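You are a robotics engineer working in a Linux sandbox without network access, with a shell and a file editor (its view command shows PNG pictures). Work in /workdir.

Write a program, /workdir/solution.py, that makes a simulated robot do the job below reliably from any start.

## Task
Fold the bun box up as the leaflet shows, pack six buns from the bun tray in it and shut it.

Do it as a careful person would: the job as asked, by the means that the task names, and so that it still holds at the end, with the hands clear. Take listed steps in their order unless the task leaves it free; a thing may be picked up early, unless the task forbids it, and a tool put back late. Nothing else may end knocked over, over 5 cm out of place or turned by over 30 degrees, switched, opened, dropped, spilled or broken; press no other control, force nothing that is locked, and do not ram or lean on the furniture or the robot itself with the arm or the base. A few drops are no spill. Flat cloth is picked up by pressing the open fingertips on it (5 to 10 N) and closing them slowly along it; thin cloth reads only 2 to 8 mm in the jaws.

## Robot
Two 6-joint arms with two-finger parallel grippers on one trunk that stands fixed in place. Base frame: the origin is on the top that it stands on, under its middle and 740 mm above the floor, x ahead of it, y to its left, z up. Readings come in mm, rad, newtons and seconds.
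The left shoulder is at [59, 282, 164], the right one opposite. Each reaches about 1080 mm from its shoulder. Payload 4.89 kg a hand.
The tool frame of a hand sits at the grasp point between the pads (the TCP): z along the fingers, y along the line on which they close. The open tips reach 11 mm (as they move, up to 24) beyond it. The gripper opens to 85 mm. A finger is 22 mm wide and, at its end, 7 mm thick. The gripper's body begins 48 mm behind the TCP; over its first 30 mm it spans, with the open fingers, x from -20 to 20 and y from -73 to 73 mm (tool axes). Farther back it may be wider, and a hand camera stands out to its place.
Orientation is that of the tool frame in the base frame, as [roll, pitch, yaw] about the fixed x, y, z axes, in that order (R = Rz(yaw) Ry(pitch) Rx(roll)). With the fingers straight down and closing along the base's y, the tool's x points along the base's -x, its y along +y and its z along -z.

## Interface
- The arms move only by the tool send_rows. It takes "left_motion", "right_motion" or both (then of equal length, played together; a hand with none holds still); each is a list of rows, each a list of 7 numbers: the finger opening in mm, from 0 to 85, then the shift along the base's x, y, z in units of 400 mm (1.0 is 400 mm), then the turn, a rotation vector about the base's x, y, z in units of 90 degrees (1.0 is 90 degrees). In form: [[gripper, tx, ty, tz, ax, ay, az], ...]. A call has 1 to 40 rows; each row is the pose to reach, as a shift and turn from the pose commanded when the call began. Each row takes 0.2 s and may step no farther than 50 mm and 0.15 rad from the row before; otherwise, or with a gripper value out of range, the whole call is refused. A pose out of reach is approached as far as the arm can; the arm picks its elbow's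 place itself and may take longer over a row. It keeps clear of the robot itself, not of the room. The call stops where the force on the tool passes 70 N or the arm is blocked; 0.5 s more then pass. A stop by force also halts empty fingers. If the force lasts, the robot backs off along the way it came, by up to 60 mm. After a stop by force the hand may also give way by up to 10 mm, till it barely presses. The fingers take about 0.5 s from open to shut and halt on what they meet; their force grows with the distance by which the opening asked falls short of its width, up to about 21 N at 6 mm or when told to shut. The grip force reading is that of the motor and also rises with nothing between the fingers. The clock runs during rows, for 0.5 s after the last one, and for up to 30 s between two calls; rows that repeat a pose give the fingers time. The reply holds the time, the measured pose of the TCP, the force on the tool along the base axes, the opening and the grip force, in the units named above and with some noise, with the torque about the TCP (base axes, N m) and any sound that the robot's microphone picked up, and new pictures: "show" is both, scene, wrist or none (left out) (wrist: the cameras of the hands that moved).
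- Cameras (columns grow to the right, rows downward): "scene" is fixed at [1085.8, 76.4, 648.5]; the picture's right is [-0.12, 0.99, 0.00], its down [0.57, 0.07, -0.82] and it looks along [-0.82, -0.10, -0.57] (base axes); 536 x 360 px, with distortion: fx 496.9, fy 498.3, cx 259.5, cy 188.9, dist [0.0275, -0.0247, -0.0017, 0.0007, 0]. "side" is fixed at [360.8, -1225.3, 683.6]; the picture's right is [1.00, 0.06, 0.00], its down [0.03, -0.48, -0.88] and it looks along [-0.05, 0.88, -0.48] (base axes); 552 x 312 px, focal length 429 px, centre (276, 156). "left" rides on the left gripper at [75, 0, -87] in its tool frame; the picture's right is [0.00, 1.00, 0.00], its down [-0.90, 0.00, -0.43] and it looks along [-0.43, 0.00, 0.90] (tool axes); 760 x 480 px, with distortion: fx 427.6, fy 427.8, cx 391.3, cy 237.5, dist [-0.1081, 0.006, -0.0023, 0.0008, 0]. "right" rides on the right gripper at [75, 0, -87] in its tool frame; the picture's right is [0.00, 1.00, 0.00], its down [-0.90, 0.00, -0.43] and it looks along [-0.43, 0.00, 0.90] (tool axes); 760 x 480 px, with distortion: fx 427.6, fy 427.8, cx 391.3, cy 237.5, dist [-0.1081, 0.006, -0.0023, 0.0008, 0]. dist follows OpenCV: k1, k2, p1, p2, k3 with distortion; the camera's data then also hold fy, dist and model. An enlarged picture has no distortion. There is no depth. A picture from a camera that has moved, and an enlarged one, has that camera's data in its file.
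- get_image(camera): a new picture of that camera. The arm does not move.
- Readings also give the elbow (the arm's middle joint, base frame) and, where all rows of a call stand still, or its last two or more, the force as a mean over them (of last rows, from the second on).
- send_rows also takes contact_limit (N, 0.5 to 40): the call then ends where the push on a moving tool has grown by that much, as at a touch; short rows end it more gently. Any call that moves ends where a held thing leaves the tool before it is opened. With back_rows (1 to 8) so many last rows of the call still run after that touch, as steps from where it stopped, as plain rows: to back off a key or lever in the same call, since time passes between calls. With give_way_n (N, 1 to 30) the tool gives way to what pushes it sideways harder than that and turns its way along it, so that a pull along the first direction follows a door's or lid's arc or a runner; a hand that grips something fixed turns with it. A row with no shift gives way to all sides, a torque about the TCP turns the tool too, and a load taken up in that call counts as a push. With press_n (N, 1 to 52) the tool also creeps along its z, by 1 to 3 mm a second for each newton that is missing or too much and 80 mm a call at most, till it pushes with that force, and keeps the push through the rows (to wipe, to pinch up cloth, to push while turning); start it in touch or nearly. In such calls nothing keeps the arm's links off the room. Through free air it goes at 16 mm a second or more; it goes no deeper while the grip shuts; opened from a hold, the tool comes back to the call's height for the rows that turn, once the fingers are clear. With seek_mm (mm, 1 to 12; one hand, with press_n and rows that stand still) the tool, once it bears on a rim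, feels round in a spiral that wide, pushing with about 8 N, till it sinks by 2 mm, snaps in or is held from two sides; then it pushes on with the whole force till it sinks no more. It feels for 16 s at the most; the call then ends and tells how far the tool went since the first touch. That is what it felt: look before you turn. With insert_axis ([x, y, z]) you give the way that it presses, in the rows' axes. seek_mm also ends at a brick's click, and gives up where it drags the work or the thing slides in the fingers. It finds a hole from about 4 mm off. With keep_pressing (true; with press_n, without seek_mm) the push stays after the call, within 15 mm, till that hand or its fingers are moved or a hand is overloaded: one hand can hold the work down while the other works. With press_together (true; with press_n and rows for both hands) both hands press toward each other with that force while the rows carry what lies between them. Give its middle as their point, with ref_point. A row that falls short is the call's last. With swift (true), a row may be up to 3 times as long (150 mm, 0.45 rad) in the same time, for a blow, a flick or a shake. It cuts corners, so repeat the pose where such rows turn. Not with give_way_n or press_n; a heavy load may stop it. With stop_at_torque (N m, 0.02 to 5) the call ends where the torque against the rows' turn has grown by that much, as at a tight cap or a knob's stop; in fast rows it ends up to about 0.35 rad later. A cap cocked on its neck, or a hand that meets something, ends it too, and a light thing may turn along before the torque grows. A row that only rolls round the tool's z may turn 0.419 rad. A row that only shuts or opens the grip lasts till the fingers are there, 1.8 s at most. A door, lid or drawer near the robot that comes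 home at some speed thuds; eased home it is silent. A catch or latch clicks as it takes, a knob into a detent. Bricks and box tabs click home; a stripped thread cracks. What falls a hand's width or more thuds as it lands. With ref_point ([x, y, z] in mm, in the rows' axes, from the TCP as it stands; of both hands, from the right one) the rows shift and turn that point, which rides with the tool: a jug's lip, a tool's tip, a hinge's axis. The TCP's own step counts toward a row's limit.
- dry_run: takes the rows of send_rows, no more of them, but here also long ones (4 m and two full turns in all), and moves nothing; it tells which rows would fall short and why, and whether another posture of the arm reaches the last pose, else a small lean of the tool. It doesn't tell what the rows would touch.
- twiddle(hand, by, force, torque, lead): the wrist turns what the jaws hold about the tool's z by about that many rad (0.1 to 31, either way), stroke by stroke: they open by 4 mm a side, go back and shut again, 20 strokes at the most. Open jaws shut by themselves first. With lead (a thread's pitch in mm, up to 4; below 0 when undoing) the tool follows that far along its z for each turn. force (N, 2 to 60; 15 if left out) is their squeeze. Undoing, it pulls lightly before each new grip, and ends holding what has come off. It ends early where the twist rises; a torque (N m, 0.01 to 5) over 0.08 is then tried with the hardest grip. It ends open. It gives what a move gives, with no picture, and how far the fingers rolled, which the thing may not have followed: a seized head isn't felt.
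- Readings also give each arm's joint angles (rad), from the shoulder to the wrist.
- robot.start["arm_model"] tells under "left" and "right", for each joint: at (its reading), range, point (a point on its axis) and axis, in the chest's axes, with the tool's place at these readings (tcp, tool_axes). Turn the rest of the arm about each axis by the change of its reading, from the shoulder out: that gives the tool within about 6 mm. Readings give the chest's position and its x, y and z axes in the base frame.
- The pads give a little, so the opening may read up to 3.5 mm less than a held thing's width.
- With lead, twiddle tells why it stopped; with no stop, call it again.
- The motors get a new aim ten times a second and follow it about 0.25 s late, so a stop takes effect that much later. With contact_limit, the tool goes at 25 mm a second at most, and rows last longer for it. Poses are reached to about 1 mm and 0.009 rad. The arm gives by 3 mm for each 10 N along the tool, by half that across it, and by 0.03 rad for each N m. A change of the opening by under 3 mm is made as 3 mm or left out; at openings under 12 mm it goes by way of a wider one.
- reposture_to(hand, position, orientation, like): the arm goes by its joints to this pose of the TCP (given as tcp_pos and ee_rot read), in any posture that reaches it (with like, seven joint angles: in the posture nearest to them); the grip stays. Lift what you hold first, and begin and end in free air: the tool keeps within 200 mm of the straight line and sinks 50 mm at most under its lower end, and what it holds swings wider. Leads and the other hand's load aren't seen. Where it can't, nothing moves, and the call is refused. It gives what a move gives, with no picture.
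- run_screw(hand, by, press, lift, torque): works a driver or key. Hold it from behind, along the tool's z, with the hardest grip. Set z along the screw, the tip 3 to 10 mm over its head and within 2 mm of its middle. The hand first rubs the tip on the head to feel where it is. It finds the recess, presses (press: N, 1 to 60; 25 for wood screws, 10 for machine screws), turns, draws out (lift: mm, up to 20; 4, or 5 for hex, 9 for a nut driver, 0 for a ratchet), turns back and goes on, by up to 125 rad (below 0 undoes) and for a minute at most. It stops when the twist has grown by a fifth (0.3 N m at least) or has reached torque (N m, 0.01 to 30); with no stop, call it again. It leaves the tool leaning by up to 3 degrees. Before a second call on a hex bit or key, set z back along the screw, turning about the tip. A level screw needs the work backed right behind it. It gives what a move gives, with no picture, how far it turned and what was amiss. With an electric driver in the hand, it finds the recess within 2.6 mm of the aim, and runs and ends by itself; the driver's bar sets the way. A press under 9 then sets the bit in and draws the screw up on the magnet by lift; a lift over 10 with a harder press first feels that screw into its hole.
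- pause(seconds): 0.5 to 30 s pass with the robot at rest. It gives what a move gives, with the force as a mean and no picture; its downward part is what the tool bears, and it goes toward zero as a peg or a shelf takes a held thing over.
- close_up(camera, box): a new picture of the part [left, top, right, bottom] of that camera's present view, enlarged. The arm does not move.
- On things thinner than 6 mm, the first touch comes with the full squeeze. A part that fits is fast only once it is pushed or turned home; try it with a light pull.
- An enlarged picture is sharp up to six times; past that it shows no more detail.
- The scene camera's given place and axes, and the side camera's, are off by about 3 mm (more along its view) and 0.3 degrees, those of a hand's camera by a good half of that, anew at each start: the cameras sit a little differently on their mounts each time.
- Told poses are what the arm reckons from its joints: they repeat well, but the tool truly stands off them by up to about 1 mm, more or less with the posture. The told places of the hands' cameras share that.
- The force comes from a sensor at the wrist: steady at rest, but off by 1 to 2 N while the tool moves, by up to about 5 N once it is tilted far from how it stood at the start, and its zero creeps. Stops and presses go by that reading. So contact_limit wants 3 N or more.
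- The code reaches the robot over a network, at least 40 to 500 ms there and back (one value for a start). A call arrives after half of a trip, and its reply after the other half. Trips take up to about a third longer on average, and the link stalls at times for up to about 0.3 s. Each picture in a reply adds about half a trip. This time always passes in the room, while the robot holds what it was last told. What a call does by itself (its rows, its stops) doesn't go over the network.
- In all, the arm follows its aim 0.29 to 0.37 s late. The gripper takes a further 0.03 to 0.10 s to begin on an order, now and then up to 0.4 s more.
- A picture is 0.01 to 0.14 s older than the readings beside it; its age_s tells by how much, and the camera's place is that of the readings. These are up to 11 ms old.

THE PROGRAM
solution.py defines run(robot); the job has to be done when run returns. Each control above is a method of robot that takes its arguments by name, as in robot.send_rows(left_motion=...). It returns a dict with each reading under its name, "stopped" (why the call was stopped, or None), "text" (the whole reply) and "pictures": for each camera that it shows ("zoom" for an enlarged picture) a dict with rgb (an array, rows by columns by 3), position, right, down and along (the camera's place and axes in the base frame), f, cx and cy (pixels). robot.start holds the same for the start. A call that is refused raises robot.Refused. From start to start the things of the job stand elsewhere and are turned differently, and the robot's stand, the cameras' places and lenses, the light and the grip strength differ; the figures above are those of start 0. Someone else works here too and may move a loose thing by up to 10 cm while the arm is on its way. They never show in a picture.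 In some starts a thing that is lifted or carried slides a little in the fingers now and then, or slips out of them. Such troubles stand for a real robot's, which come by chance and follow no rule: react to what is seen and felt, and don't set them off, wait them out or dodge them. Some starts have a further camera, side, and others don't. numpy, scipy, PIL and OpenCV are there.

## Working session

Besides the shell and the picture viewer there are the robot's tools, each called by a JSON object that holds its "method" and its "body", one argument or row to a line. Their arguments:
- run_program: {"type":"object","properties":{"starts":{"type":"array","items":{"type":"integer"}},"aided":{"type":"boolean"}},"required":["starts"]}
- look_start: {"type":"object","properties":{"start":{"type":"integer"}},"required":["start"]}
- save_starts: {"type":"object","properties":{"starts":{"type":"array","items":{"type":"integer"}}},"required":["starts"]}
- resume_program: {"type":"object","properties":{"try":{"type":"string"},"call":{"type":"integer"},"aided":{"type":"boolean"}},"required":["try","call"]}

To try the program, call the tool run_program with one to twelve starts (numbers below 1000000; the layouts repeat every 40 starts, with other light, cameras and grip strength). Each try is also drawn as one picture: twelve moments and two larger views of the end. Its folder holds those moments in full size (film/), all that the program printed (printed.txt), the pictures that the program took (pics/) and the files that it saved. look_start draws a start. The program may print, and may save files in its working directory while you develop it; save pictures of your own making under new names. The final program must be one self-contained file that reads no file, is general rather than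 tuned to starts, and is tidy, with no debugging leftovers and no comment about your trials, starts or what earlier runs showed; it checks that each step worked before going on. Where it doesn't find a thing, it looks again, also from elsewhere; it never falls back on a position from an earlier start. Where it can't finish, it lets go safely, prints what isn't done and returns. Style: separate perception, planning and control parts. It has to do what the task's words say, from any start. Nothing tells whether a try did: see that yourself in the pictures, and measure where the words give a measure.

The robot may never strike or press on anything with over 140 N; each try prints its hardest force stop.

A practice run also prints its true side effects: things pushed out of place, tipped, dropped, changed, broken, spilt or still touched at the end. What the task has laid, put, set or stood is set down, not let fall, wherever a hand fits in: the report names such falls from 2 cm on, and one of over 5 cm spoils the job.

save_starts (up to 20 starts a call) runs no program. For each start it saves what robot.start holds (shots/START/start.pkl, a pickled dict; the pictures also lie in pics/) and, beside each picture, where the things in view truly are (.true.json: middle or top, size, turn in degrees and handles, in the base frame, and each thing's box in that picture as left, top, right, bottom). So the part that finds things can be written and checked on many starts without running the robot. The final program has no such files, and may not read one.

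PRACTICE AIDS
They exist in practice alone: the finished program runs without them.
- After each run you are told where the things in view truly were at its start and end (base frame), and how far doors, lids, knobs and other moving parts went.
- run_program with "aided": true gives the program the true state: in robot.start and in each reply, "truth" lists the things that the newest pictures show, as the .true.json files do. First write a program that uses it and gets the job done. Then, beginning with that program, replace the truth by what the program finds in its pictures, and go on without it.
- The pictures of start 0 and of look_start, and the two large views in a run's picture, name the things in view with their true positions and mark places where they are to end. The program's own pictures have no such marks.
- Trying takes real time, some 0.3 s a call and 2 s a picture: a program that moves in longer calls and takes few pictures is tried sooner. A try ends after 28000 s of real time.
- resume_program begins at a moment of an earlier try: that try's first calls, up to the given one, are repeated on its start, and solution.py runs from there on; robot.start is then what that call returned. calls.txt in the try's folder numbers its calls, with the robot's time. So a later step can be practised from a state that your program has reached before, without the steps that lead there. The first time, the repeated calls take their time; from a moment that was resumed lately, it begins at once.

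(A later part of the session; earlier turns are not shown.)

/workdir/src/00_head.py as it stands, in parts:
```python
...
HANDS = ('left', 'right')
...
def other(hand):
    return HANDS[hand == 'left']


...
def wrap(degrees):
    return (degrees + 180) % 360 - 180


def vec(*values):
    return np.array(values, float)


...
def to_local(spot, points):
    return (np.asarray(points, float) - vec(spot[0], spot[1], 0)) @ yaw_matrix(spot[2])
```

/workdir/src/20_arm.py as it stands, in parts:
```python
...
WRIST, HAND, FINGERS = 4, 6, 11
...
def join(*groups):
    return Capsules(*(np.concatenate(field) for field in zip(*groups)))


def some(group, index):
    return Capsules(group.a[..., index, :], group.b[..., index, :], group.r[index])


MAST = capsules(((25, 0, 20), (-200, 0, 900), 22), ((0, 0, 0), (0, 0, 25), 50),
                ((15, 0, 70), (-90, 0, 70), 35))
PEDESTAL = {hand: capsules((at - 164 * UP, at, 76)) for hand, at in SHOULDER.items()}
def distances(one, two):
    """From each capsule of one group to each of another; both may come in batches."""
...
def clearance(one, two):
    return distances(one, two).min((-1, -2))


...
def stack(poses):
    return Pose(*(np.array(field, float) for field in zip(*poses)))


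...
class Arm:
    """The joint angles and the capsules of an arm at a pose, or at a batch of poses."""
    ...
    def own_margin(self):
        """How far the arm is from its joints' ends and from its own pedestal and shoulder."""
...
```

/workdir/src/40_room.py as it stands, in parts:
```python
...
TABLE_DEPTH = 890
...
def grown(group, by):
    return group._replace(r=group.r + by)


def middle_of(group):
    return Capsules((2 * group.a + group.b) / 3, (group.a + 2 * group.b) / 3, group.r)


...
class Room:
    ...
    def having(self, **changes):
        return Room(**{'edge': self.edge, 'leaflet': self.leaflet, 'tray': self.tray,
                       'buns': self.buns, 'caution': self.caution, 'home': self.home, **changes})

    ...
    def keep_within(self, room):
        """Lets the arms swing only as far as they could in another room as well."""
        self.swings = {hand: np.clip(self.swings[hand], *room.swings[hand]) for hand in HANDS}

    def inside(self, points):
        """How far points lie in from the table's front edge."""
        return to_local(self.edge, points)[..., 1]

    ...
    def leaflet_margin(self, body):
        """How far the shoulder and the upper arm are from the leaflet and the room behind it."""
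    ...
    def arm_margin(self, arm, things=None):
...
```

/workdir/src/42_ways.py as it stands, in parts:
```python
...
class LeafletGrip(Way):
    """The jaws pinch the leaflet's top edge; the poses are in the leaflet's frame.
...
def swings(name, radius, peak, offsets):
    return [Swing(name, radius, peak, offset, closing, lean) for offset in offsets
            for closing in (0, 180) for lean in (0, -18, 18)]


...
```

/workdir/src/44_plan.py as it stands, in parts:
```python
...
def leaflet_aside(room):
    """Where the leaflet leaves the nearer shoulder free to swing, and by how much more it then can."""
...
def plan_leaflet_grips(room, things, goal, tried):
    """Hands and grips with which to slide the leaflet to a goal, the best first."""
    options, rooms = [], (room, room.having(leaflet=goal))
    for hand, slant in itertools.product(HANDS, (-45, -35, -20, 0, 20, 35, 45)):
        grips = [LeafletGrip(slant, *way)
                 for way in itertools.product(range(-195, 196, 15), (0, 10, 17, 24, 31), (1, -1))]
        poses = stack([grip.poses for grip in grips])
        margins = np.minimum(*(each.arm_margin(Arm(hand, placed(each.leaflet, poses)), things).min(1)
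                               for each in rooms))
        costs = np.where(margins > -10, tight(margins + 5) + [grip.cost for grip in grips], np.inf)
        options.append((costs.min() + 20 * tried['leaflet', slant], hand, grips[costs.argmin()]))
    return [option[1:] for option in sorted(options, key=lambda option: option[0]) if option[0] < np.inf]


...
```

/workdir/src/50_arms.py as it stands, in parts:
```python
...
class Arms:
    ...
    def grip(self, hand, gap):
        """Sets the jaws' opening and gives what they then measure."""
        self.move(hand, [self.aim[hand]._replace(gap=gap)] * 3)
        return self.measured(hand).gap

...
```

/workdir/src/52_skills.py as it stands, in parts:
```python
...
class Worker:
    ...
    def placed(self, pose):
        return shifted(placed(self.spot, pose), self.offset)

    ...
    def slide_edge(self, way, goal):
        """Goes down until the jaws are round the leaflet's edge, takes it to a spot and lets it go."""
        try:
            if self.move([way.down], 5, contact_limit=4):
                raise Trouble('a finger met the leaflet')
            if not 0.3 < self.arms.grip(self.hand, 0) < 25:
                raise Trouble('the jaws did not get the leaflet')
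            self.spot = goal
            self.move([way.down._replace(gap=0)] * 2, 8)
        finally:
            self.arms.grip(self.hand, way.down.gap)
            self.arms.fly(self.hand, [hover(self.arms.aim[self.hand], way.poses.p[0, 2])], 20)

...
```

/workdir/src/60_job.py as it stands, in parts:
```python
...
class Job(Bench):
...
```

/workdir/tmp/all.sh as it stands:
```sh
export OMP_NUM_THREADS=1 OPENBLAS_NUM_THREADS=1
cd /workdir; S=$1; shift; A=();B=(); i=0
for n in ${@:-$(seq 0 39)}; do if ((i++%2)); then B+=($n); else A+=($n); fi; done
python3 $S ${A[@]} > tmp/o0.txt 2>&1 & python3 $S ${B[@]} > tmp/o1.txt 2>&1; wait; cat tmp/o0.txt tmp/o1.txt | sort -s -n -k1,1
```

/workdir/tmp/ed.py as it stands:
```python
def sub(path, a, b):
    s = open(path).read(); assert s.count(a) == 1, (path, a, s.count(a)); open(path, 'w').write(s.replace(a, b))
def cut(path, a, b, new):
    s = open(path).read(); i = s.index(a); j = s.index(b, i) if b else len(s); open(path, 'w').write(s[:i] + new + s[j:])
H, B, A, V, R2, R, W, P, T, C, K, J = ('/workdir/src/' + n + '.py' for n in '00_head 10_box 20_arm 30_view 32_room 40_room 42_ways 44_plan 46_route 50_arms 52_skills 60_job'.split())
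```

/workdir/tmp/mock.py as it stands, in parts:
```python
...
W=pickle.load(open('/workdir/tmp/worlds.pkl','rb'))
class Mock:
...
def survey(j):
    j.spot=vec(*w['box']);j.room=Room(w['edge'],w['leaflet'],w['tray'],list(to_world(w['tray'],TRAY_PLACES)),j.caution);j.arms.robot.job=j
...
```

```bash
cd /workdir && cat > tmp/t9b.py <<'E'
import sys
sys.argv=sys.argv[:1]
__name__='x'
exec(open('/workdir/tmp/mock.py').read())
P=builtins.print
for n in range(40):
    w=W[n];P(n,to_local(w['edge'],vec(*w['leaflet'][:2],0))[:2],round(float(wrap(w['leaflet'][2]-w['edge'][2])),1),end=' | ')
P()
def parts(self,arm,things):
        body = arm.body
        depth = np.maximum(self.inside(body.a), self.inside(body.b)) + body.r
        height = (np.minimum(body.a[..., 2], body.b[..., 2]) - body.r)[..., WRIST:FINGERS]
        fixed = join(grown(MAST, 10), grown(PEDESTAL[other(arm.hand)], 20))
        low, high = self.swings[arm.hand]
        return dict(swing=8 * np.minimum(arm.swing - low, high - arm.swing) + 10,
            own=arm.own_margin() - 6 ,
            fixed=clearance(some(body, slice(2, None)), fixed), which=distances(some(body, slice(2, None)), fixed).min(-1).argmin(-1)+2,
            fore=clearance(middle_of(some(body, [WRIST - 1])), MAST) - 56,
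            wall=TABLE_DEPTH - 15 - depth.max(-1), wh=depth.argmax(-1),h=height.min(-1), leaf=self.leaflet_margin(body),
            board=clearance(some(body, slice(2, HAND)), self.board),
            things=clearance(some(body, slice(HAND, None)), things or self.things()))
for name,w in (('true',W[9]),('seen',dict(box=vec(82.1,-157.8,51.4),edge=vec(307.8,-306.3,45.1),leaflet=vec(-174.1,167.9,42.6),tray=vec(398,94,158)))):
    R=Mock(9);out=[];job=Job(R);job.survey()
    goal,gain=leaflet_aside(job.room);room=job.room
    room.keep_within(room.having(leaflet=goal));things=job.things(room.board)
    P(name,room.inside(vec(*room.leaflet[:2],0)))
    rooms=(room,room.having(leaflet=goal))
    for hand,slant in itertools.product(HANDS,(-55,-45,-35,-20,0,20,35,45,55)):
        ways=list(itertools.product(range(-195, 196, 15), (0, 10, 17, 24, 31,38,45), (1, -1)))
        grips=[LeafletGrip(slant,*way) for way in ways]
        poses=stack([g.poses for g in grips])
        m=np.minimum(*(each.arm_margin(Arm(hand, placed(each.leaflet, poses)), things).min(1) for each in rooms))
        i=m.argmax()
        if m[i]>-25:
            P(hand,slant,ways[i],round(m[i]))
            for each in rooms: P('    ',{k:v.round() for k,v in parts(each,Arm(hand,placed(each.leaflet,grips[i].poses)),things).items() if v.min()<20})
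E
OMP_NUM_THREADS=1 python3 tmp/t9b.py; grep -n "LEAFLET_" src/10_box.py src/32_room.py src/00_head.py| head; grep -n "def search_table_edge" -A45 src/32_room.py
```

```text
0 [ 10. 574.] 6.4 | 1 [ 10. 545.] 3.1 | 2 [-41. 623.] -4.4 | 3 [-11. 644.] 3.5 | 4 [-26. 628.] 17.0 | 5 [-31. 625.] -3.5 | 6 [ 30. 580.] 3.6 | 7 [-13. 612.] -11.0 | 8 [-94. 660.] -6.9 | 9 [ -7. 674.] -1.5 | 10 [-65. 618.] 11.4 | 11 [-38. 656.] 0.9 | 12 [-36. 645.] 1.3 | 13 [-144.  565.] -2.6 | 14 [-99. 583.] -8.5 | 15 [-127.  642.] -15.8 | 16 [ -4. 644.] -3.1 | 17 [-60. 565.] -7.6 | 18 [ -3. 633.] 1.9 | 19 [-28. 650.] 7.0 | 20 [-212.  590.] -8.5 | 21 [-49. 606.] 21.8 | 22 [ 82. 674.] 2.0 | 23 [ 16. 612.] 19.1 | 24 [ -3. 588.] -7.6 | 25 [404. 660.] -6.6 | 26 [-154.  594.] -10.4 | 27 [-52. 606.] 10.4 | 28 [-74. 597.] -3.2 | 29 [-36. 603.] 0.4 | 30 [-40. 627.] 18.6 | 31 [ -6. 698.] 7.8 | 32 [ -3. 640.] 12.0 | 33 [-49. 579.] 14.8 | 34 [-11. 624.] 9.1 | 35 [-164.  562.] -8.9 | 36 [-148.  613.] 5.6 | 37 [-72. 571.] -0.4 | 38 [  5. 607.] -0.9 | 39 [-47. 626.] 8.0 | 
true 673.839514739873
right -45 (30, 45, 1) -13
     {'own': array([-3., 19.]), 'fixed': array([-6., 16.], dtype=float32), 'which': array([2, 2]), 'wall': array([20., 20.]), 'wh': array([10, 10])}
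     {'which': array([3, 3]), 'fore': array([ -3., -13.], dtype=float32), 'wall': array([17., 17.]), 'wh': array([10, 10])}
right -35 (75, 45, 1) -3
     {'own': array([-0., 20.]), 'fixed': array([ 1., 23.], dtype=float32), 'which': array([2, 2]), 'wh': array([10, 10])}
     {'which': array([3, 3]), 'fore': array([ 6., -3.], dtype=float32), 'wh': array([10, 10])}
right -20 (135, 45, 1) 2
     {'own': array([ 6., 24.]), 'fixed': array([19., 36.], dtype=float32), 'which': array([2, 2]), 'wh': array([10, 10])}
     {'which': array([3, 3]), 'fore': array([12.,  2.], dtype=float32), 'wh': array([10, 10])}
right 0 (195, 45, 1) -12
     {'own': array([17., 32.]), 'which': array([2, 2]), 'wh': array([10, 10])}
     {'which': array([3, 3]), 'fore': array([  0., -12.], dtype=float32), 'wh': array([10, 10])}
right 20 (-195, 45, 1) -7
     {'which': array([3, 3]), 'fore': array([-7.,  2.], dtype=float32), 'wall': array([18., 18.]), 'wh': array([10, 10])}
     {'own': array([18., 18.]), 'which': array([3, 3]), 'wall': array([15., 15.]), 'wh': array([10, 10])}
right 35 (-165, 45, 1) 13
     {'which': array([3, 3]), 'fore': array([16., 26.], dtype=float32), 'wall': array([15., 15.]), 'wh': array([10, 10])}
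     {'own': array([16., 16.]), 'which': array([3, 3]), 'wall': array([13., 13.]), 'wh': array([10, 10])}
right 45 (-120, 45, 1) 11
     {'which': array([3, 3]), 'fore': array([14., 24.], dtype=float32), 'wall': array([13., 13.]), 'wh': array([10, 10])}
     {'own': array([17., 17.]), 'which': array([3, 3]), 'wall': array([11., 11.]), 'wh': array([10, 10])}
right 55 (-75, 45, 1) 8
     {'which': array([3, 3]), 'fore': array([ 9., 19.], dtype=float32), 'wall': array([11., 11.]), 'wh': array([10, 10])}
     {'own': array([18., 18.]), 'which': array([3, 3]), 'wall': array([8., 8.]), 'wh': array([10, 10])}
seen 676.073266615281
right -55 (-15, 45, 1) -23
     {'own': array([-2., 16.]), 'fixed': array([-7., 12.], dtype=float32), 'which': array([2, 2]), 'fore': array([24., 17.], dtype=float32), 'wall': array([14., 14.]), 'wh': array([10, 10])}
     {'which': array([3, 3]), 'fore': array([-14., -23.], dtype=float32), 'wall': array([9., 9.]), 'wh': array([10, 10])}
right -45 (30, 45, 1) -10
     {'own': array([ 1., 20.]), 'fixed': array([ 1., 20.], dtype=float32), 'which': array([2, 2]), 'wall': array([19., 19.]), 'wh': array([10, 10])}
     {'which': array([3, 3]), 'fore': array([ -0., -10.], dtype=float32), 'wall': array([14., 14.]), 'wh': array([10, 10])}
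right -35 (75, 45, 1) 0
     {'own': array([ 3., 22.]), 'fixed': array([ 8., 27.], dtype=float32), 'which': array([2, 2]), 'wh': array([10, 10])}
     {'which': array([3, 3]), 'fore': array([10., -0.], dtype=float32), 'wall': array([19., 19.]), 'wh': array([10, 10])}
right -20 (135, 45, 1) 4
     {'own': array([ 8., 25.]), 'which': array([2, 2]), 'wh': array([10, 10])}
     {'which': array([3, 3]), 'fore': array([15.,  4.], dtype=float32), 'wh': array([10, 10])}
right 0 (195, 45, 1) -9
     {'own': array([19., 33.]), 'which': array([2, 2]), 'wh': array([10, 10])}
     {'which': array([3, 3]), 'fore': array([ 3., -9.], dtype=float32), 'wh': array([10, 10])}
right 20 (-195, 45, 1) -7
     {'which': array([3, 3]), 'fore': array([-7.,  2.], dtype=float32), 'wall': array([12., 12.]), 'wh': array([10, 10])}
     {'own': array([19., 19.]), 'which': array([3, 3]), 'wall': array([8., 8.]), 'wh': array([10, 10])}
right 35 (-150, 45, 1) 5
     {'which': array([3, 3]), 'fore': array([ 5., 16.], dtype=float32), 'wall': array([10., 10.]), 'wh': array([10, 10])}
     {'own': array([17., 17.]), 'which': array([3, 3]), 'wall': array([6., 6.]), 'wh': array([10, 10])}
right 45 (-120, 45, 1) 4
     {'which': array([3, 3]), 'fore': array([13., 23.], dtype=float32), 'wall': array([8., 8.]), 'wh': array([10, 10])}
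     {'own': array([17., 17.]), 'which': array([3, 3]), 'wall': array([4., 4.]), 'wh': array([10, 10])}
right 55 (-75, 45, 1) 2
     {'which': array([3, 3]), 'fore': array([ 8., 18.], dtype=float32), 'wall': array([7., 7.]), 'wh': array([10, 10])}
     {'own': array([18., 18.]), 'which': array([3, 3]), 'wall': array([2., 2.]), 'wh': array([10, 10])}
src/10_box.py:11:LEAFLET_HALF_WIDTH, LEAFLET_LENGTH, LEAFLET_LEAN = 210, 300, 28
src/32_room.py:75:LEAFLET_PICTURES = [(u, 223, 45, 21, 25) for u in (-151, -50, 51, 152)] + [
src/32_room.py:82:    return np.stack([u, v * sin(LEAFLET_LEAN), v * cos(LEAFLET_LEAN)], -1)
src/32_room.py:97:                     for u, v, *half, slant in LEAFLET_PICTURES], 0)
130:def search_table_edge(views, leaflet, on_table):
131-    """The table's front edge: the sharp step in colour that the views agree on at the table's height.
132-
133-    Gives a spot on the edge with y toward the wall, and by how much that line beats all others.
134-    """
135-    step, maps, lines = 2, [], []
136-    for view in views:
137-        colour = np.dstack([view.light / 0.05, view.brown / 0.15]).astype(np.float32)
138-        without_joints = cv2.medianBlur(cv2.morphologyEx(colour, cv2.MORPH_CLOSE, np.ones((5, 5))), 3)
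139-        colour, seen = view.from_above(without_joints, 0, step)
140-        bare = cv2.erode(np.uint8(seen & (colour[..., 1] < 4)), np.ones((7, 7)), borderValue=0)
141-        maps.append(np.dstack([colour, bare]).astype(np.float32))
142-    for yaw in leaflet[2] + np.arange(-32, 32, 0.5):
143-        inward = heading(yaw + 90)
144-        foot = leaflet[:2] @ inward[:2]
145-        offsets = np.arange(foot - 740, min(foot - 460, np.min(on_table @ inward)), step)
146-        if len(offsets) < 5:
147-            continue
148-        points = np.arange(-800, 800, 8)[:, None] * heading(yaw) + offsets[:, None, None] * inward
149-        cells = ((points[..., :2] - TABLE_LOW) / step - 0.5)[..., ::-1]
150-        total = 0
151-        for view, image in zip(views, maps):
152-            strip = sample(image, cells)
153-            slope = cv2.blur((strip[2:] - strip[:-2])[..., :2], (9, 1))
154-            sharp = np.minimum(norm(slope) - norm(cv2.blur(slope, (1, 15))), 1)
155-            votes = ((sharp - 0.3) * strip[1:-1, :, 2]).sum(1)
156-            total = total + cv2.dilate(votes, np.ones(1 + 2 * int(view.error))).ravel()
157-        lines += zip(total, offsets[1:], itertools.repeat(yaw))
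158-    best, offset, yaw = max(lines, default=(0, 0, 0))
159-    rival = max((score for score, at, _ in lines if abs(at - offset) > 25), default=0)
160-    return offset * heading(yaw + 90) + yaw * UP, best - max(rival, 0)
```

```bash
cd /workdir && cat dev/trace.py; for r in 062_start249 067_start440 067_start445 067_start447 067_start451 067_start452 067_start454 067_start456 067_start459 067_start464; do echo == $r; grep -a -E "slide_edge|LEAF " runs/$r/log.txt | cut -c1-150 | head -5; done
```

```text
# ======== development tracing
import time, builtins, pickle, traceback
_t0 = time.time(); _DRY = 1
_log = open('log.txt', 'w')
_N = {'calls': 0, 'clock': 0, 'job': None, 'truth': {}, 'looks': 0, 'pics': []}
def print(*a): builtins.print(f"[{_N['calls']}|{_N['clock']:.0f}|{time.time()-_t0:.0f}]", *a, file=_log, flush=True)
np.set_printoptions(precision=1, suppress=True, linewidth=250)
class _Robot:
    def __init__(s, robot): s.r = robot; s.start = robot.start; s.Refused = robot.Refused
    def __getattr__(s, name):
        def call(**k):
            _N['calls'] += name != 'dry_run' or _DRY
            r = getattr(s.r, name)(**k); _N['clock'] = r.get('clock', _N['clock'])
            for t in r.get('truth', []): _N['truth'][t['name'] if t['name'] != 'bun' else ('bun', len(_N['truth']))] = t
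            if name == 'dry_run' and 'short' in r['text']: print('DRY', r['text'][:250])
            if name == 'get_image': _N['pics'].append((k['camera'], r['pictures'][k['camera']]))
            if name == 'send_rows':
                h = 'left' if 'left_motion' in k else 'right'
                extra = [l for l in r['text'].split('\n') if l and not l.startswith(('left_', 'right_', 'chest', 'clock', 'left joints', 'right joints', 'stopped', 'stops so'))]
                who = [f.name for f in traceback.extract_stack()[:-1] if f.name not in ('call', 'move', 'fly', '<lambda>', 'run', '<module>', 'w')][-2:]
                p = vec(*r[h+'_tcp_pos']); j = _N['job']
                loc = to_local(j.spot, p) if j and j.spot is not None else p
                print('  ', '/'.join(who), h[0], len(k[h+'_motion']), loc, 'F', r[h+'_force'], 'O', r[other(h)+'_force'], 'g', r[h+'_finger_gap'], r[h+'_finger_force'], (r['stopped'] or '').replace('the force on the tool changed by as much as was asked', 'TOUCH').split(';')[0], ' | '.join(extra)[:250])
            return r
        return call
def _wrap(owner, name, before=None, after=None):
    f = getattr(owner, name) if not isinstance(owner, dict) else owner[name]
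    def w(*a, **k):
        if before: before(*a, **k)
        t = time.time(); r = f(*a, **k)
        if after: after(r, time.time()-t, *a, **k)
        return r
    owner.__setitem__(name, w) if isinstance(owner, dict) else setattr(owner, name, w)
def _short(n): return n[8:].replace('left', 'l').replace('right', 'r').replace(' lid ', ' ').replace('front ear', 'fe').replace('back ear', 'be')
def _views0(arms, *a): _N['truth'] = {}; _N['pics'] = []
def _views1(r, t, arms, *a):
    j = _N['job']; _N['looks'] += 1
    pics = {c: {**p, 'rgb': cv2.imencode('.png', p['rgb'])[1]} for c, p in _N['pics']}
    pickle.dump(dict(pics=pics, poses={h: tuple(arms.measured(h)) for h in HANDS}, truth=list(_N['truth'].values()), spot=j.spot, folds=j.folds, filled=j.filled, call=_N['calls']), open(f"look{_N['looks']:03d}.pkl", 'wb'))
_wrap(Arms, 'views', _views0, _views1)
def _fit(f, t, views, spot, folds, *a):
    b = _N['truth'].get('bun box'); e = ''
    if b: d = f.spot - (*b['centre'][:2], b['yaw']); d[2] = wrap(d[2]); e = f"ERR {d} tilt {b['tilt']}"
    print(f"look{_N['looks']} fit", f.spot, f'share {f.share:.2f} sd {f.error:.1f}', e, f'{t:.1f}s', {_short(n): t['now'] for n, t in _N['truth'].items() if 'now' in t and n.startswith('bun box') and abs(t['now']) > .5})
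_wrap(globals(), 'fit_box', None, _fit)
_wrap(globals(), 'shows_rather', None, lambda r, t, *a: print(f'rather {r:.2f}'))
def _plans(r, t, *a): print('PLANNED', len(r), r and not r[-1].then.stages, f'cost {sum(x.choice.cost for x in r):.0f} {t:.0f}s')
_wrap(Planner, 'plan', None, _plans)
_wrap(Job, 'carry', lambda j, hand, grip, path: print('CARRY', hand, type(grip).__name__, grip.lean, path[0], path[-1]))
def _plan(c, t, *a):
    lean = lambda w: round(float(np.degrees(np.arccos(min(1, -w.poses.R[1][2, 2])))))
    print('PLAN', c.step.name, c.hand, f'cost {c.cost:.0f} lean {lean(c.work)}', c.hold and (c.hold.poses.p[1], lean(c.hold)), c.spot)
_wrap(Job, 'get_ready', None, _plan)
def _state(j, *a):
    r = j.room; L = lambda v: np.round(v, 1).tolist()
    print('STATE', repr(dict(call=_N['calls'], spot=L(j.spot), folds={k: float(v) for k, v in j.folds.items()}, done=j.done, filled=sorted(j.filled), room=[L(r.edge), L(r.leaflet), L(r.tray), L(r.buns), L(r.home)], rest={h: [np.round(v, 4).tolist() for v in p] for h, p in j.rest.items()})))
for _n in ('next_step', 'slide_leaflet', 'tidy_up'): _wrap(Job, _n, _state)
_wrap(globals(), 'search_leaflet', None, lambda r, t, *a: print('LEAFLET', r[0], f'{r[1]:.1f} {t:.1f}s'))
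_wrap(globals(), 'search_table_edge', None, lambda r, t, *a: print('EDGE', r[0], f'{r[1]:.1f} {t:.1f}s'))
_wrap(globals(), 'search_tray', None, lambda r, t, *a: print('TRAY', r[0], np.round(r[1] * 100), _N['truth'].get('bun tray', {}).get('centre'), _N['truth'].get('bun tray', {}).get('yaw')))
_wrap(Job, 'reach_for_leaflet', None, lambda r, t, j, goal: print('LGRIP', r[0], r[1].slant, r[1].down.p, r[1].down.R[:, 2] * 100, r[1].cost, j.room.leaflet, goal))
def _buns(r, t, *a):
    T = [vec(*v['centre']) for k, v in _N['truth'].items() if k[0] == 'bun']
    print('BUNS', len(r), 'of', len(T), [(np.round(b[:2]).tolist(), T and round(float(min(norm(b[:2] - x[:2]) for x in T)), 1)) for b in r])
_wrap(globals(), 'find_buns', None, _buns)
_REF = []
def _learn(c, b):
    print('LEARN', b)
    if b.bodies:
        m = distances(*b.bodies) - Caution().to_arm; i = np.unravel_index(m.argmin(), m.shape); print('   nearest', i, round(float(m.min())))
        _REF.append((str(b), [tuple(x) for x in b.bodies])); pickle.dump(_REF, open('refusals.pkl', 'wb'))
_wrap(Caution, 'learn', _learn)
def _init(r, t, j, robot):
    _N['job'] = j
    S = globals().get('RESUME')
    if S:
        _N['calls'] = S['call']; j.spot = vec(*S['spot']); j.folds, j.done, j.filled = S['folds'], S['done'], set(S['filled'])
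        edge, leaflet, tray, buns, home = S['room']
        j.room = Room(vec(*edge), vec(*leaflet), vec(*tray), [vec(*v) for v in buns], j.caution, None if home == leaflet else vec(*home))
        j.rest = {h: Pose(np.array(p), np.array(R), g) for h, (p, R, g) in S['rest'].items()}
_wrap(Job, '__init__', None, _init)
_run = run
def run(robot):
    try: _run(_Robot(robot))
    except Exception: print(traceback.format_exc())
    print('END')
== 062_start249
== 067_start440
[21|61|180]    slide_leaflet/slide_edge r 18 [-419.6  390.   262.2] F [-0.1, 0.7, 0.0] O [0.1, 0.2, 0.8] g 65.9 0.0  
[22|63|184]    slide_edge/grip r 3 [-419.4  389.4  262.5] F [-0.3, 0.9, 0.7] O [-0.1, 0.3, 0.9] g 3.2 30.0  
[23|66|191]    slide_leaflet/slide_edge r 15 [-501.2  324.3  262. ] F [1.1, 2.3, 1.4] O [0.1, 0.1, 0.9] g 3.2 29.4  
[24|68|194]    slide_edge/grip r 3 [-501.4  324.4  261.9] F [0.0, 1.2, -0.5] O [0.0, 0.1, 0.6] g 66.4 0.0  
[25|70|196]    slide_leaflet/slide_edge r 5 [-501.4  323.9  346.6] F [-0.5, 1.2, -0.5] O [-0.1, -0.1, 0.5] g 66.4 0.1  
== 067_start445
[23|62|164]    slide_leaflet/slide_edge r 17 [-111.4  664.6  264. ] F [-1.2, -0.5, 1.5] O [-0.3, 0.2, -0.1] g 66.1 0.0  
[24|64|165]    slide_edge/grip r 3 [-111.1  664.4  264.7] F [-0.5, -0.7, 4.1] O [-0.4, 0.2, 0.0] g 10.8 39.0  
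[25|67|168]    slide_leaflet/slide_edge r 11 [-190.6  663.4  265.1] F [0.3, 1.7, 7.1] O [0.3, 0.0, -0.1] g 10.8 39.0  
[26|69|170]    slide_edge/grip r 3 [-190.7  662.4  266.2] F [-1.4, 0.0, 1.6] O [0.0, 0.1, -0.1] g 66.5 0.1  right hand out of reach, approached as far
[27|71|172]    slide_leaflet/slide_edge r 5 [-191.9  664.4  349.1] F [-1.2, -0.3, 0.7] O [0.0, 0.2, -0.3] g 66.5 0.0  
== 067_start447
[21|66|183]    slide_leaflet/slide_edge r 18 [-442.7  429.9  264.8] F [-0.2, -0.4, 0.6] O [0.2, 0.0, 0.2] g 66.0 0.1  
[22|68|185]    slide_edge/grip r 3 [-442.6  429.6  265.6] F [0.1, 0.9, 5.0] O [0.1, 0.0, -0.2] g 18.0 31.9  
[23|72|190]    slide_leaflet/slide_edge r 15 [-546.4  413.2  265.9] F [1.2, 1.6, 5.5] O [0.2, -0.1, -0.2] g 17.7 31.3  
[24|75|193]    slide_edge/grip r 3 [-546.   412.3  266.9] F [-0.5, 0.1, 0.2] O [0.3, -0.2, -0.2] g 65.6 0.1  right hand out of reach, approached as fa
[25|77|195]    slide_leaflet/slide_edge r 5 [-546.9  413.4  349.1] F [-0.7, -0.3, 0.1] O [0.4, -0.1, -0.2] g 65.6 0.0  
== 067_start451
[21|65|158]    slide_leaflet/slide_edge r 17 [-316.9  437.3  265.7] F [-0.1, 1.2, 1.1] O [-0.3, 0.0, 0.2] g 66.1 0.1  
[22|67|159]    slide_edge/grip r 3 [-316.8  436.5  266.3] F [1.3, 1.5, 3.1] O [-0.1, -0.2, -0.3] g 10.4 36.7  
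[23|70|162]    slide_leaflet/slide_edge r 11 [-389.9  406.4  267.3] F [1.4, 3.2, 6.0] O [0.0, -0.3, 0.1] g 10.1 36.4  
[24|73|163]    slide_edge/grip r 3 [-389.6  406.1  268.3] F [0.6, 1.6, 0.0] O [-0.2, -0.1, -0.2] g 66.1 0.1  right hand out of reach, approached as fa
[25|75|164]    slide_leaflet/slide_edge r 5 [-391.2  406.6  350.1] F [0.2, 1.4, 0.6] O [-0.3, -0.3, -0.1] g 66.1 0.0  
== 067_start452
[23|64|182]    slide_leaflet/slide_edge r 17 [-234.8  562.5  265.8] F [0.0, 0.5, -0.8] O [-0.2, -0.1, -0.4] g 66.1 0.1  
[24|65|184]    slide_edge/grip r 3 [-234.2  562.4  267.1] F [1.1, 1.5, 2.3] O [-0.3, -0.4, -0.1] g 13.6 32.7  
[25|68|188]    slide_leaflet/slide_edge r 11 [-314.3  552.4  267.2] F [1.3, 2.1, 3.1] O [-0.6, -0.3, -0.3] g 13.3 32.7  
[26|70|191]    slide_edge/grip r 3 [-314.6  552.5  267.6] F [0.1, 0.5, -1.0] O [-0.3, -0.4, -0.3] g 66.1 0.1  
[27|72|193]    slide_leaflet/slide_edge r 5 [-314.7  553.5  351.2] F [0.7, 0.8, -0.9] O [-0.5, 0.0, -0.4] g 66.1 0.1  
== 067_start454
[21|61|172]    slide_leaflet/slide_edge r 17 [-106.4  622.7  265.1] F [-0.2, 0.2, 0.6] O [-0.1, 0.1, 0.4] g 65.9 0.0  
[22|63|174]    slide_edge/grip r 3 [-106.8  622.2  266.2] F [0.0, 0.6, 3.9] O [-0.3, -0.1, 0.4] g 10.4 30.5  
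[23|66|178]    slide_leaflet/slide_edge r 11 [-182.1  645.9  266.1] F [1.1, 1.2, 4.6] O [-0.1, 0.2, 0.3] g 10.4 30.8  
[24|69|181]    slide_edge/grip r 3 [-182.   645.1  266.6] F [-0.4, 0.4, 0.6] O [-0.2, 0.1, 0.3] g 65.9 0.0  
[25|71|184]    slide_leaflet/slide_edge r 5 [-182.7  646.7  349.8] F [-0.1, -0.3, 0.2] O [-0.1, 0.2, 0.4] g 65.9 0.2  
== 067_start456
[23|73|207]    slide_leaflet/slide_edge r 17 [-149.9  534.3  264.5] F [0.5, 1.4, -0.2] O [-0.3, -0.4, 0.6] g 66.0 0.1  
[24|75|210]    slide_edge/grip r 3 [-149.4  534.4  265.4] F [0.7, 1.6, 2.5] O [-0.2, 0.0, 0.4] g 13.5 26.8  
[25|79|216]    slide_leaflet/slide_edge r 15 [-252.5  517.   265.3] F [1.9, 1.6, 2.8] O [-0.1, -0.2, 0.3] g 13.5 26.9  
[26|81|219]    slide_edge/grip r 3 [-252.9  516.8  264.8] F [0.4, 1.3, -0.5] O [-0.2, -0.4, 0.5] g 66.0 0.0  
[27|83|221]    slide_leaflet/slide_edge r 5 [-253.1  517.3  349.9] F [-0.1, 0.7, -0.7] O [0.0, -0.1, 0.5] g 66.0 0.0  
== 067_start459
[21|58|151]    slide_leaflet/slide_edge r 17 [-369.5  420.3  264.6] F [0.1, -0.3, 0.1] O [-0.6, 0.5, -0.7] g 66.0 0.0  
[22|60|152]    slide_edge/grip r 3 [-369.8  420.2  264.8] F [1.0, 0.7, 2.7] O [-0.4, 0.6, -0.8] g 7.7 22.8  
[23|63|154]    slide_leaflet/slide_edge r 11 [-437.6  377.6  264.9] F [1.4, 1.0, 3.0] O [-0.4, 0.2, -0.7] g 7.7 22.7  
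[24|66|156]    slide_edge/grip r 3 [-437.5  377.1  265.2] F [0.3, -0.7, -0.6] O [-0.4, 0.3, -0.9] g 66.0 0.2  
[25|68|157]    slide_leaflet/slide_edge r 5 [-437.8  377.6  348.9] F [0.2, -0.5, -0.7] O [-0.4, 0.3, -0.8] g 66.0 0.1  
== 067_start464
[21|62|191]    slide_leaflet/slide_edge r 17 [-339.8  404.5  265.1] F [1.6, 1.3, 0.7] O [-1.0, -0.3, -0.6] g 66.1 0.1  
[22|64|193]    slide_edge/grip r 3 [-339.7  404.5  265.5] F [2.1, 1.8, 3.2] O [-0.8, -0.6, -0.7] g 14.8 21.5  
[23|68|198]    slide_leaflet/slide_edge r 15 [-437.8  367.4  265.2] F [2.2, 2.4, 4.7] O [-1.0, -0.2, -0.5] g 14.8 21.7  
[24|70|200]    slide_edge/grip r 3 [-438.1  367.1  264.8] F [1.5, 1.6, 0.7] O [-1.0, -0.4, -0.6] g 66.1 0.0  
[25|71|202]    slide_leaflet/slide_edge r 5 [-438.3  367.7  349.9] F [1.8, 1.3, 0.5] O [-0.8, -0.5, -0.6] g 66.1 0.0  
```

```bash
cd /workdir && for r in runs/06[1-7]_start* runs/058_start249; do [ -f $r/log.txt ] || continue; a=$(grep -a LGRIP $r/log.txt | head -1 | cut -d' ' -f2- | cut -c1-150); [ -n "$a" ] && echo "$(basename $r) $a  :: $(grep -a 'slide_edge/grip' $r/log.txt | head -1 | grep -o 'g [0-9.]* [0-9.]*')"; done; for r in 058 061 062; do ./sum ${r}_start249 | cut -c1-200; done; grep -n "def search_leaflet" -B32 -A28 src/32_room.py
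```

```text
061_start241 LGRIP right 35 [-178.8  139.4  262.2] [ 57.4 -38.5 -72.3] 23.5625 [-111.7  118.2   47.2] [-183.1   41.2   47.2]  :: g 3.1 20.6
061_start245 LGRIP right 35 [-148.8  131.5  264.4] [ 57.4  -5.7 -81.7] 58.0625 [-205.9  139.3   41.2] [-266.1   86.7   41.2]  :: g 14.1 41.0
061_start247 LGRIP right -20 [158.2 128.  265.4] [-34.2   4.9 -93.8] 72.5625 [-161.6  115.7   36.5] [-246.    53.2   36.5]  :: g 18.1 25.1
061_start249 LGRIP right 35 [-178.8  129.1  264.4] [ 57.4   4.3 -81.8] 83.625 [-160.9  169.7   43.7] [-236.7   97.1   43.7]  :: g 18.0 34.0
061_start251 LGRIP right 20 [-203.2  133.4  265. ] [ 34.2 -17.9 -92.2] 32.8125 [-174.3  123.2   47.7] [-228.1   64.    47.7]  :: g 10.4 30.2
061_start254 LGRIP right 20 [-188.2  133.4  265. ] [ 34.2 -17.9 -92.2] 32.0625 [-176.6   27.4   35.1] [-242.   -18.6   35.1]  :: g 10.7 29.1
061_start256 LGRIP right 45 [-137.   134.3  263.2] [ 70.7 -13.5 -69.4] 49.375 [-179.2  182.    43.4] [-255.5  109.8   43.4]  :: g 10.9 30.5
061_start259 LGRIP right 20 [-203.2  136.1  264.3] [ 34.2 -29.  -89.4] 21.0 [-163.9  126.5   51.2] [-214.    64.1   51.2]  :: g 7.6 32.8
061_start264 LGRIP right 35 [-193.8  131.5  264.4] [ 57.4  -5.7 -81.7] 60.3125 [-134.1  107.    38.2] [-216.6   42.1   38.2]  :: g 13.6 40.6
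061_start268 LGRIP right 20 [-173.2  136.1  264.3] [ 34.2 -29.  -89.4] 19.5 [-174.9   62.    43.2] [-233.2    7.2   43.2]  :: g 7.0 38.7
063_start280 LGRIP right 35 [-178.8  139.4  262.2] [ 57.4 -38.5 -72.3] 23.5625 [-89.3 106.4  52.6] [-153.1   23.    52.6]  :: g 3.2 26.9
063_start285 LGRIP right 35 [-148.8  133.9  264.1] [ 57.4 -15.6 -80.4] 40.125 [-192.1  139.3   42.4] [-251.2   85.3   42.4]  :: g 10.8 41.4
063_start290 LGRIP right 20 [-158.2  139.7  262.8] [ 34.2 -44.1 -83. ] 12.5 [-159.    70.1   53.6] [-206.5    5.7   53.6]  :: g 3.2 28.7
063_start291 LGRIP right 35 [-148.8  131.5  264.4] [ 57.4  -5.7 -81.7] 58.0625 [-178.2  121.6   44.6] [-235.2   65.4   44.6]  :: g 14.4 24.2
063_start299 LGRIP right 20 [-203.2  136.1  264.3] [ 34.2 -29.  -89.4] 21.0 [-160.5  127.4   52.4] [-209.3   64.    52.4]  :: g 6.8 41.4
063_start308 LGRIP right 35 [-133.8  136.2  263.5] [ 57.4 -25.3 -77.9] 27.5625 [-168.    62.6   42.3] [-227.2    8.8   42.3]  :: g 7.8 34.7
064_start332 LGRIP right 20 [-203.2  130.7  265.4] [ 34.2  -6.6 -93.7] 50.75 [-187.9  123.5   47.9] [-241.5   64.2   47.9]  :: g 13.2 37.2
064_start344 LGRIP right 35 [-208.8  133.9  264.1] [ 57.4 -15.6 -80.4] 43.125 [-117.1  105.9   38.4] [-219.    25.2   38.4]  :: g 10.8 44.3
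064_start354 LGRIP right 20 [-188.2  136.1  264.3] [ 34.2 -29.  -89.4] 20.25 [-189.3  148.    53.7] [-236.7   83.6   53.7]  :: g 7.2 36.2
064_start358 LGRIP right 35 [-193.8  136.2  263.5] [ 57.4 -25.3 -77.9] 30.5625 [-118.7  126.7   46.5] [-208.1   32.3   46.5]  :: g 7.6 29.6
065_start361 LGRIP right 35 [-178.8  139.4  262.2] [ 57.4 -38.5 -72.3] 23.5625 [-111.9  121.5   47. ] [-200.6   26.5   47. ]  :: g 3.2 38.6
065_start384 LGRIP right 45 [-167.   134.3  263.2] [ 70.7 -13.5 -69.4] 50.875 [-127.1  107.1   38.3] [-209.5   42.1   38.3]  :: g 11.2 29.1
065_start394 LGRIP right 35 [-118.8  139.4  262.2] [ 57.4 -38.5 -72.3] 20.5625 [-180.8  155.7   53.8] [-228.1   91.1   53.8]  :: g 2.8 33.1
066_start401 LGRIP right 35 [-178.8  139.4  262.2] [ 57.4 -38.5 -72.3] 23.5625 [-110.2  121.4   48.6] [-179.7   42.7   48.6]  :: g 3.1 29.7
066_start434 LGRIP right 35 [-118.8  139.4  262.2] [ 57.4 -38.5 -72.3] 20.5625 [-182.3  153.5   53.3] [-230.1   89.3   53.3]  :: g 3.1 19.4
067_start440 LGRIP right 35 [-178.8  139.4  262.2] [ 57.4 -38.5 -72.3] 23.5625 [-89.1 105.2  51.5] [-154.5   23.    51.5]  :: g 3.2 30.0
067_start445 LGRIP right 45 [-107.   134.3  263.2] [ 70.7 -13.5 -69.4] 47.875 [-206.6  144.2   41.3] [-266.7   91.4   41.3]  :: g 10.8 39.0
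067_start447 LGRIP right 35 [-163.8  129.1  264.4] [ 57.4   4.3 -81.8] 82.875 [-156.2  114.2   36.3] [-240.8   52.    36.3]  :: g 18.0 31.9
067_start451 LGRIP right 20 [-203.2  133.4  265. ] [ 34.2 -17.9 -92.2] 32.8125 [-172.2  125.5   46.9] [-226.9   67.1   46.9]  :: g 10.4 36.7
067_start452 LGRIP right 20 [-203.2  130.7  265.4] [ 34.2  -6.6 -93.7] 50.75 [-190.3  119.8   44.9] [-247.    63.3   44.9]  :: g 13.6 32.7
067_start454 LGRIP right 20 [-188.2  133.4  265. ] [ 34.2 -17.9 -92.2] 32.0625 [-176.9   30.1   35.5] [-242.   -16.4   35.5]  :: g 10.4 30.5
067_start456 LGRIP right 35 [-178.8  131.5  264.4] [ 57.4  -5.7 -81.7] 59.5625 [-181.6  176.8   42.7] [-258.8  105.6   42.7]  :: g 13.5 26.8
067_start459 LGRIP right 20 [-203.2  136.1  264.3] [ 34.2 -29.  -89.4] 21.0 [-159.5  126.2   53.3] [-207.4   62.1   53.3]  :: g 7.7 22.8
067_start464 LGRIP right 35 [-193.8  131.5  264.4] [ 57.4  -5.7 -81.7] 60.3125 [-126.8  106.    37.7] [-209.9   41.8   37.7]  :: g 14.8 21.5
058_start249 LGRIP right [-145.1  128.3  265.1] [ 42.3   4.7 -90.5] 75.0 [-160.9  171.1   44.1] [-236.3   98.    44.1]  :: 
== start249 [611|1409|2151] END LEAF@15 >r rwL lwR rfeL >l rbeL >r lbeR >l lfeR >l frR flL >r rwiR >r lwiL >l baR@401 buLx6@430 liR@541 LEAF@578
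== start249 [245|464|790] END LEAFx2@15
== start249 [299|584|1096] END [Trying right hand: stopped in row 5 (right hand): held thing left tool; commanded pose is ]@103
69-    """From -1 to 1: how much a close view shows a bun at a place."""
70-    points = place + BUN_LEVEL * UP + np.vstack([r * heading(np.arange(0, 360, 15)) for r in (15, 22)])
71-    return np.mean(np.sign(sample(view.brown, view.project(points)[None]) - 1.55) * view.sees(points))
72-
73-
74-# The leaflet's pictures as ellipses: the middle (across and up the board), half axes and slant.
75-LEAFLET_PICTURES = [(u, 223, 45, 21, 25) for u in (-151, -50, 51, 152)] + [
76-    (-150, 143, 41, 23, 20), (-53, 143, 45, 24, -25), (52, 143, 42, 25, 35), (152, 141, 32, 33, 0),
77-    (-148, 55, 44, 25, -10), (-28, 54, 54, 32, -10), (126, 51, 50, 38, 0)]
78-
79-
80-def on_leaflet(points):
81-    u, v = np.transpose(points)
82-    return np.stack([u, v * sin(LEAFLET_LEAN), v * cos(LEAFLET_LEAN)], -1)
83-
84-
85-def spots_near(spot, across, along, turned):
86-    """A grid of spots round this one, over these ranges in its own frame."""
87-    grid = np.array(list(itertools.product(range(-across, across + 1, 20),
88-                                           range(-along, along + 1, 20), [0])))
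89-    return np.vstack([to_world(spot, grid) + (spot[2] + yaw) * UP
90-                      for yaw in range(-turned, turned + 1, 5)])
91-
92-
93-def leaflet_marks(step):
94-    """Points on the leaflet, and their colour: from -1 on the paper to 1 on a picture."""
95-    grid = np.array(list(itertools.product(np.arange(-200, 201, step), np.arange(12, 280, step), [0])))
96-    radius = np.min([norm(to_local((u, v, slant), grid)[:, :2] / half)
97-                     for u, v, *half, slant in LEAFLET_PICTURES], 0)
98-    return on_leaflet(grid[:, :2]), np.clip(4 * (1 - radius), -1, 1)
99-
100-
101:def search_leaflet(views, spots):
102-    """The spot of the leaflet's foot, near one of these spots, and how well it matches (up to 1)."""
103-    images = [np.dstack([cv2.GaussianBlur(np.clip(view.brown, 0, 1.2), (0, 0), 1.5), view.uncovered()])
104-              for view in views]
105-
106-    def scores(spots, marks, colour):
107-        feet = spots * vec(1, 1, 0)
108-        points = marks @ yaw_matrix(spots[:, 2]).swapaxes(1, 2) + feet[:, None]
109-        total, weight = 0, 0.6
110-        for view, image in zip(views, images):
111-            pixels = view.project(points)
112-            brown, free = np.moveaxis(sample(image, pixels), -1, 0)
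113-            facing = dot(unit(view.origin - feet), heading(spots[:, 2] - 90) + UP / 2) > 0.3
114-            seen = view.frames(pixels) * (free > 0.9) * facing[:, None]
115-            one, two = (seen * (values - (values * seen).sum(1, keepdims=True)
116-                                / (seen.sum(1, keepdims=True) + 1e-6)) for values in (brown, colour))
117-            total = total + seen.mean(1) * dot(one, two) / (norm(one) * norm(two) + 0.5)
118-            weight = weight + seen.mean(1)
119-        return total / weight
120-
121-    for size, step in ((1, 28.5), (0.5, 20), (0.3, 12.5), (0.15, 12.5), (0, 10)):
122-        pattern = leaflet_marks(step)
123-        found = in_parts(lambda part: scores(part, *pattern), spots)
124-        best = spots[np.argsort(-found)[:int(1 + 30 * size)]]
125-        spots = (best[:, None] + size * vec(10, 10, 2.5) * list(
126-            itertools.product((-1, 0, 1), repeat=3))).reshape(-1, 3)
127-    return best[0], found.max()
128-
129-
```

```bash
cd /workdir && cat > tmp/t9c.py <<'E'
import sys
L=list(map(int,sys.argv[1:]));sys.argv=sys.argv[:1]
__name__='x'
exec(open('/workdir/tmp/mock.py').read())
P=builtins.print
rg=np.random.default_rng(1)
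for n in L:
  res=[]
  for k in range(5):
    w=dict(W[n]);w['leaflet']=w['leaflet']+rg.normal(size=3)*(8,8,1);w['edge']=w['edge']+rg.normal(size=3)*(5,5,.8)
    R=Mock(n);out=[];job=Job(R);job.survey()
    goal,gain=leaflet_aside(job.room);room=job.room
    room.keep_within(room.having(leaflet=goal));things=job.things(room.board)
    rooms=(room,room.having(leaflet=goal));best={}
    for hand,slant in itertools.product(HANDS,(-45,-35,-20,0,20,35,45)):
        ways=list(itertools.product(range(-195, 196, 15), (0, 10, 17, 24, 31,38,45), (1, -1)))
        poses=stack([LeafletGrip(slant,*way).poses for way in ways])
        m=np.minimum(*(each.arm_margin(Arm(hand, placed(each.leaflet, poses)), things).min(1) for each in rooms))
        for u in (31,38,45): best[u]=max(best.get(u,-99),m[np.array(ways)[:,1]<=u].max())
    res.append('/'.join(f'{best[u]:.0f}' for u in (31,38,45)))
  P(n,res,flush=True)
E
time bash tmp/all.sh tmp/t9c.py 0 1 5 7 9 10 11 12 14 16 19 24 28 34 38 31
```

```text
0 ['17/17/22', '19/20/26', '19/19/28', '19/19/28', '21/23/32']
1 ['15/17/23', '15/16/20', '17/18/26', '17/19/26', '19/21/30']
5 ['18/18/18', '18/18/18', '18/18/18', '18/18/18', '18/18/18']
7 ['19/29/33', '19/30/35', '15/26/31', '12/23/32', '15/26/31']
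9 ['-5/5/13', '-12/-2/6', '-9/-0/7', '-1/10/15', '-9/2/10']
10 ['20/21/22', '19/21/22', '20/21/22', '21/22/22', '20/22/22']
11 ['17/18/19', '10/17/19', '17/17/19', '18/18/21', '13/17/19']
12 ['17/18/19', '17/17/19', '17/17/19', '18/18/20', '17/17/19']
14 ['35/38/43', '26/36/39', '29/36/40', '32/37/41', '30/36/40']
16 ['17/17/17', '2/11/18', '16/16/16', '11/16/16', '16/16/16']
19 ['18/19/21', '18/18/19', '18/19/21', '18/19/21', '18/18/19']
24 ['19/29/33', '17/27/32', '14/25/29', '16/27/31', '14/23/29']
28 ['18/28/35', '18/26/35', '21/31/36', '18/26/35', '17/26/35']
31 ['16/17/18', '7/14/17', '5/13/17', '14/17/17', '8/15/17']
34 ['19/19/20', '18/18/18', '18/19/20', '18/19/21', '18/18/19']
38 ['14/15/26', '16/17/28', '16/17/28', '16/16/25', '14/14/25']
real	2m41.742s
user	5m11.584s
sys	0m0.665s
```

```bash
cd /workdir/tmp && python3 - <<'E'
from ed import *
sub(P,"(0, 10, 17, 24, 31), (1, -1))]","(0, 10, 17, 24, 31, 38, 45), (1, -1))]")
sub(K,"if not 0.3 < self.arms.grip(self.hand, 0) < 25:","if not 0.3 < self.arms.grip(self.hand, 0) < 36:")
E
cd .. && ./sum 067_start450 v | cut -c1-200 | tail -50; ./sum 067_start455 | cut -c1-900;  ./sum 067_start456 | cut -c1-900
```

```text
== start450 [706|2102|4101] END rwL@11 >r lwR@61 rbeL@90 >l lbeR@124 >l rfeL@160 >l lfeR@194 frR@213 flL@248 >r lwiL@285 rwiR@308 >r baR@354 buLx5@383 [left hand: stopped in row 10 (left hand): held t
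== start455 [641|1446|2345] END >l rwL >l lwR >l rfeL >l rbeL >l lfeL >l lbeR >l frR flR >l lwiR >l rwiR >l baR@403 >r buRx2@443 [right hand: stopped in row 4 (right hand): held thing left tool; commanded pose is now mea]@476 buRx5@497 >r liR@600
== start456 [634|1391|2190] END LEAF@21 rwL >l lwR >l lbeR rfeL >l lfeR >l rbeL >l frR lwiR >l flR >l rwiR [DRY left hand would fall short: row 27, 28, 29 (row 27: arm would meet other arm; short by]@358 >l baR@397 [DRY left hand would fall short: row 2, 3, 4 (row 2: arm would meet other arm; short by 14.]@398 >l buRx6@436 >r liR@560 LEAF@603
```

```bash
cd /workdir && ./lg 067_start450 555 606 | cut -c1-190
```

```text
560 Trying again: the left hand: r10: the held thing left the tool; the commanded pose is now the measured one.
563 look48 fit [164.4 -176.2 -103.] share 0.82 sd 5.2 0.2s {}
565 travel r 3 [755.8 -72.5 220.2] F [-0.6,-0.8,1.7] g 0.0 16.0 
567 travel l 40 [-294.9 16.1 180.1] F [0.1,0.5,-0.2] g 85.1 0.0 
569 travel l 40 [-62.7 -28.7 225.8] F [0.1,0.0,0.6] g 85.1 0.1 
571 travel l 8 [-42.4 13.9 240.4] F [-0.6,0.6,0.6] g 85.1 0.1 
573 travel r 3 [756.4 -73.1 220.] F [-0.3,-1.2,1.7] g 0.0 15.8 
576 look49 fit [162.1 -179. -102.3] share 0.84 sd 2.6 0.2s {}
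578 travel l 3 [-43.3 13.2 239.3] F [0.3,0.5,0.7] g 85.1 0.0 
581 look50 fit [162.1 -179. -102.3] share 0.84 sd 2.6 0.4s {}
581 BUNS 4 of 0 [([193.0,-183.0],[]),([181.0,-239.0],[]),([203.0,-127.0],[]),([153.0,-115.0],[])]
583 travel l 7 [-74.5 -121.1 330.7] F [0.0,-0.6,0.8] g 85.1 0.0 
585 travel r 3 [757.9 -72. 220.2] F [-0.1,-0.5,1.2] g 0.0 16.0 
587 travel l 40 [-248.4 92.9 334.8] F [-0.3,0.2,0.6] g 85.1 0.1 
589 travel l 40 [-306.2 305.8 323.3] F [0.8,-0.1,1.2] g 85.1 0.2 
591 travel l 35 [-333.9 95.1 239.1] F [0.6,-0.5,0.9] g 85.1 0.1 
594 BUNS 1 of 0 [([271.0,167.0],[])]
596 travel l 10 [-598.9 101.3 240.4] F [-0.1,-0.7,1.0] g 85.1 0.0 
599 BUNS 2 of 0 [([421.0,349.0],[]),([271.0,171.0],[])]
599 PLANNED 2 True cost 78 0s
599 PLAN bun left cost 28 lean 0 None [162.1 -179. -102.3]
601 travel l 14 [-361.5 33.4 125.] F [-0.3,-0.8,1.0] g 70.4 0.2 
602 BUNS 1 of 0 [([269.0,169.0],[])]
603 lower l 5 [-362.5 30. 57.7] F [-0.2,0.0,0.8] g 70.4 0.0 
604 ease_down l 12 [-362.7 30.2 34.] F [-0.6,-0.2,1.2] g 70.4 0.0 
605 grip l 3 [-362.7 30.2 34.3] F [-0.4,0.0,2.2] g 48.1 1.3 
606 lift l 4 [-362.9 29.8 100.3] F [-0.6,0.1,0.1] g 48.1 1.3 
```

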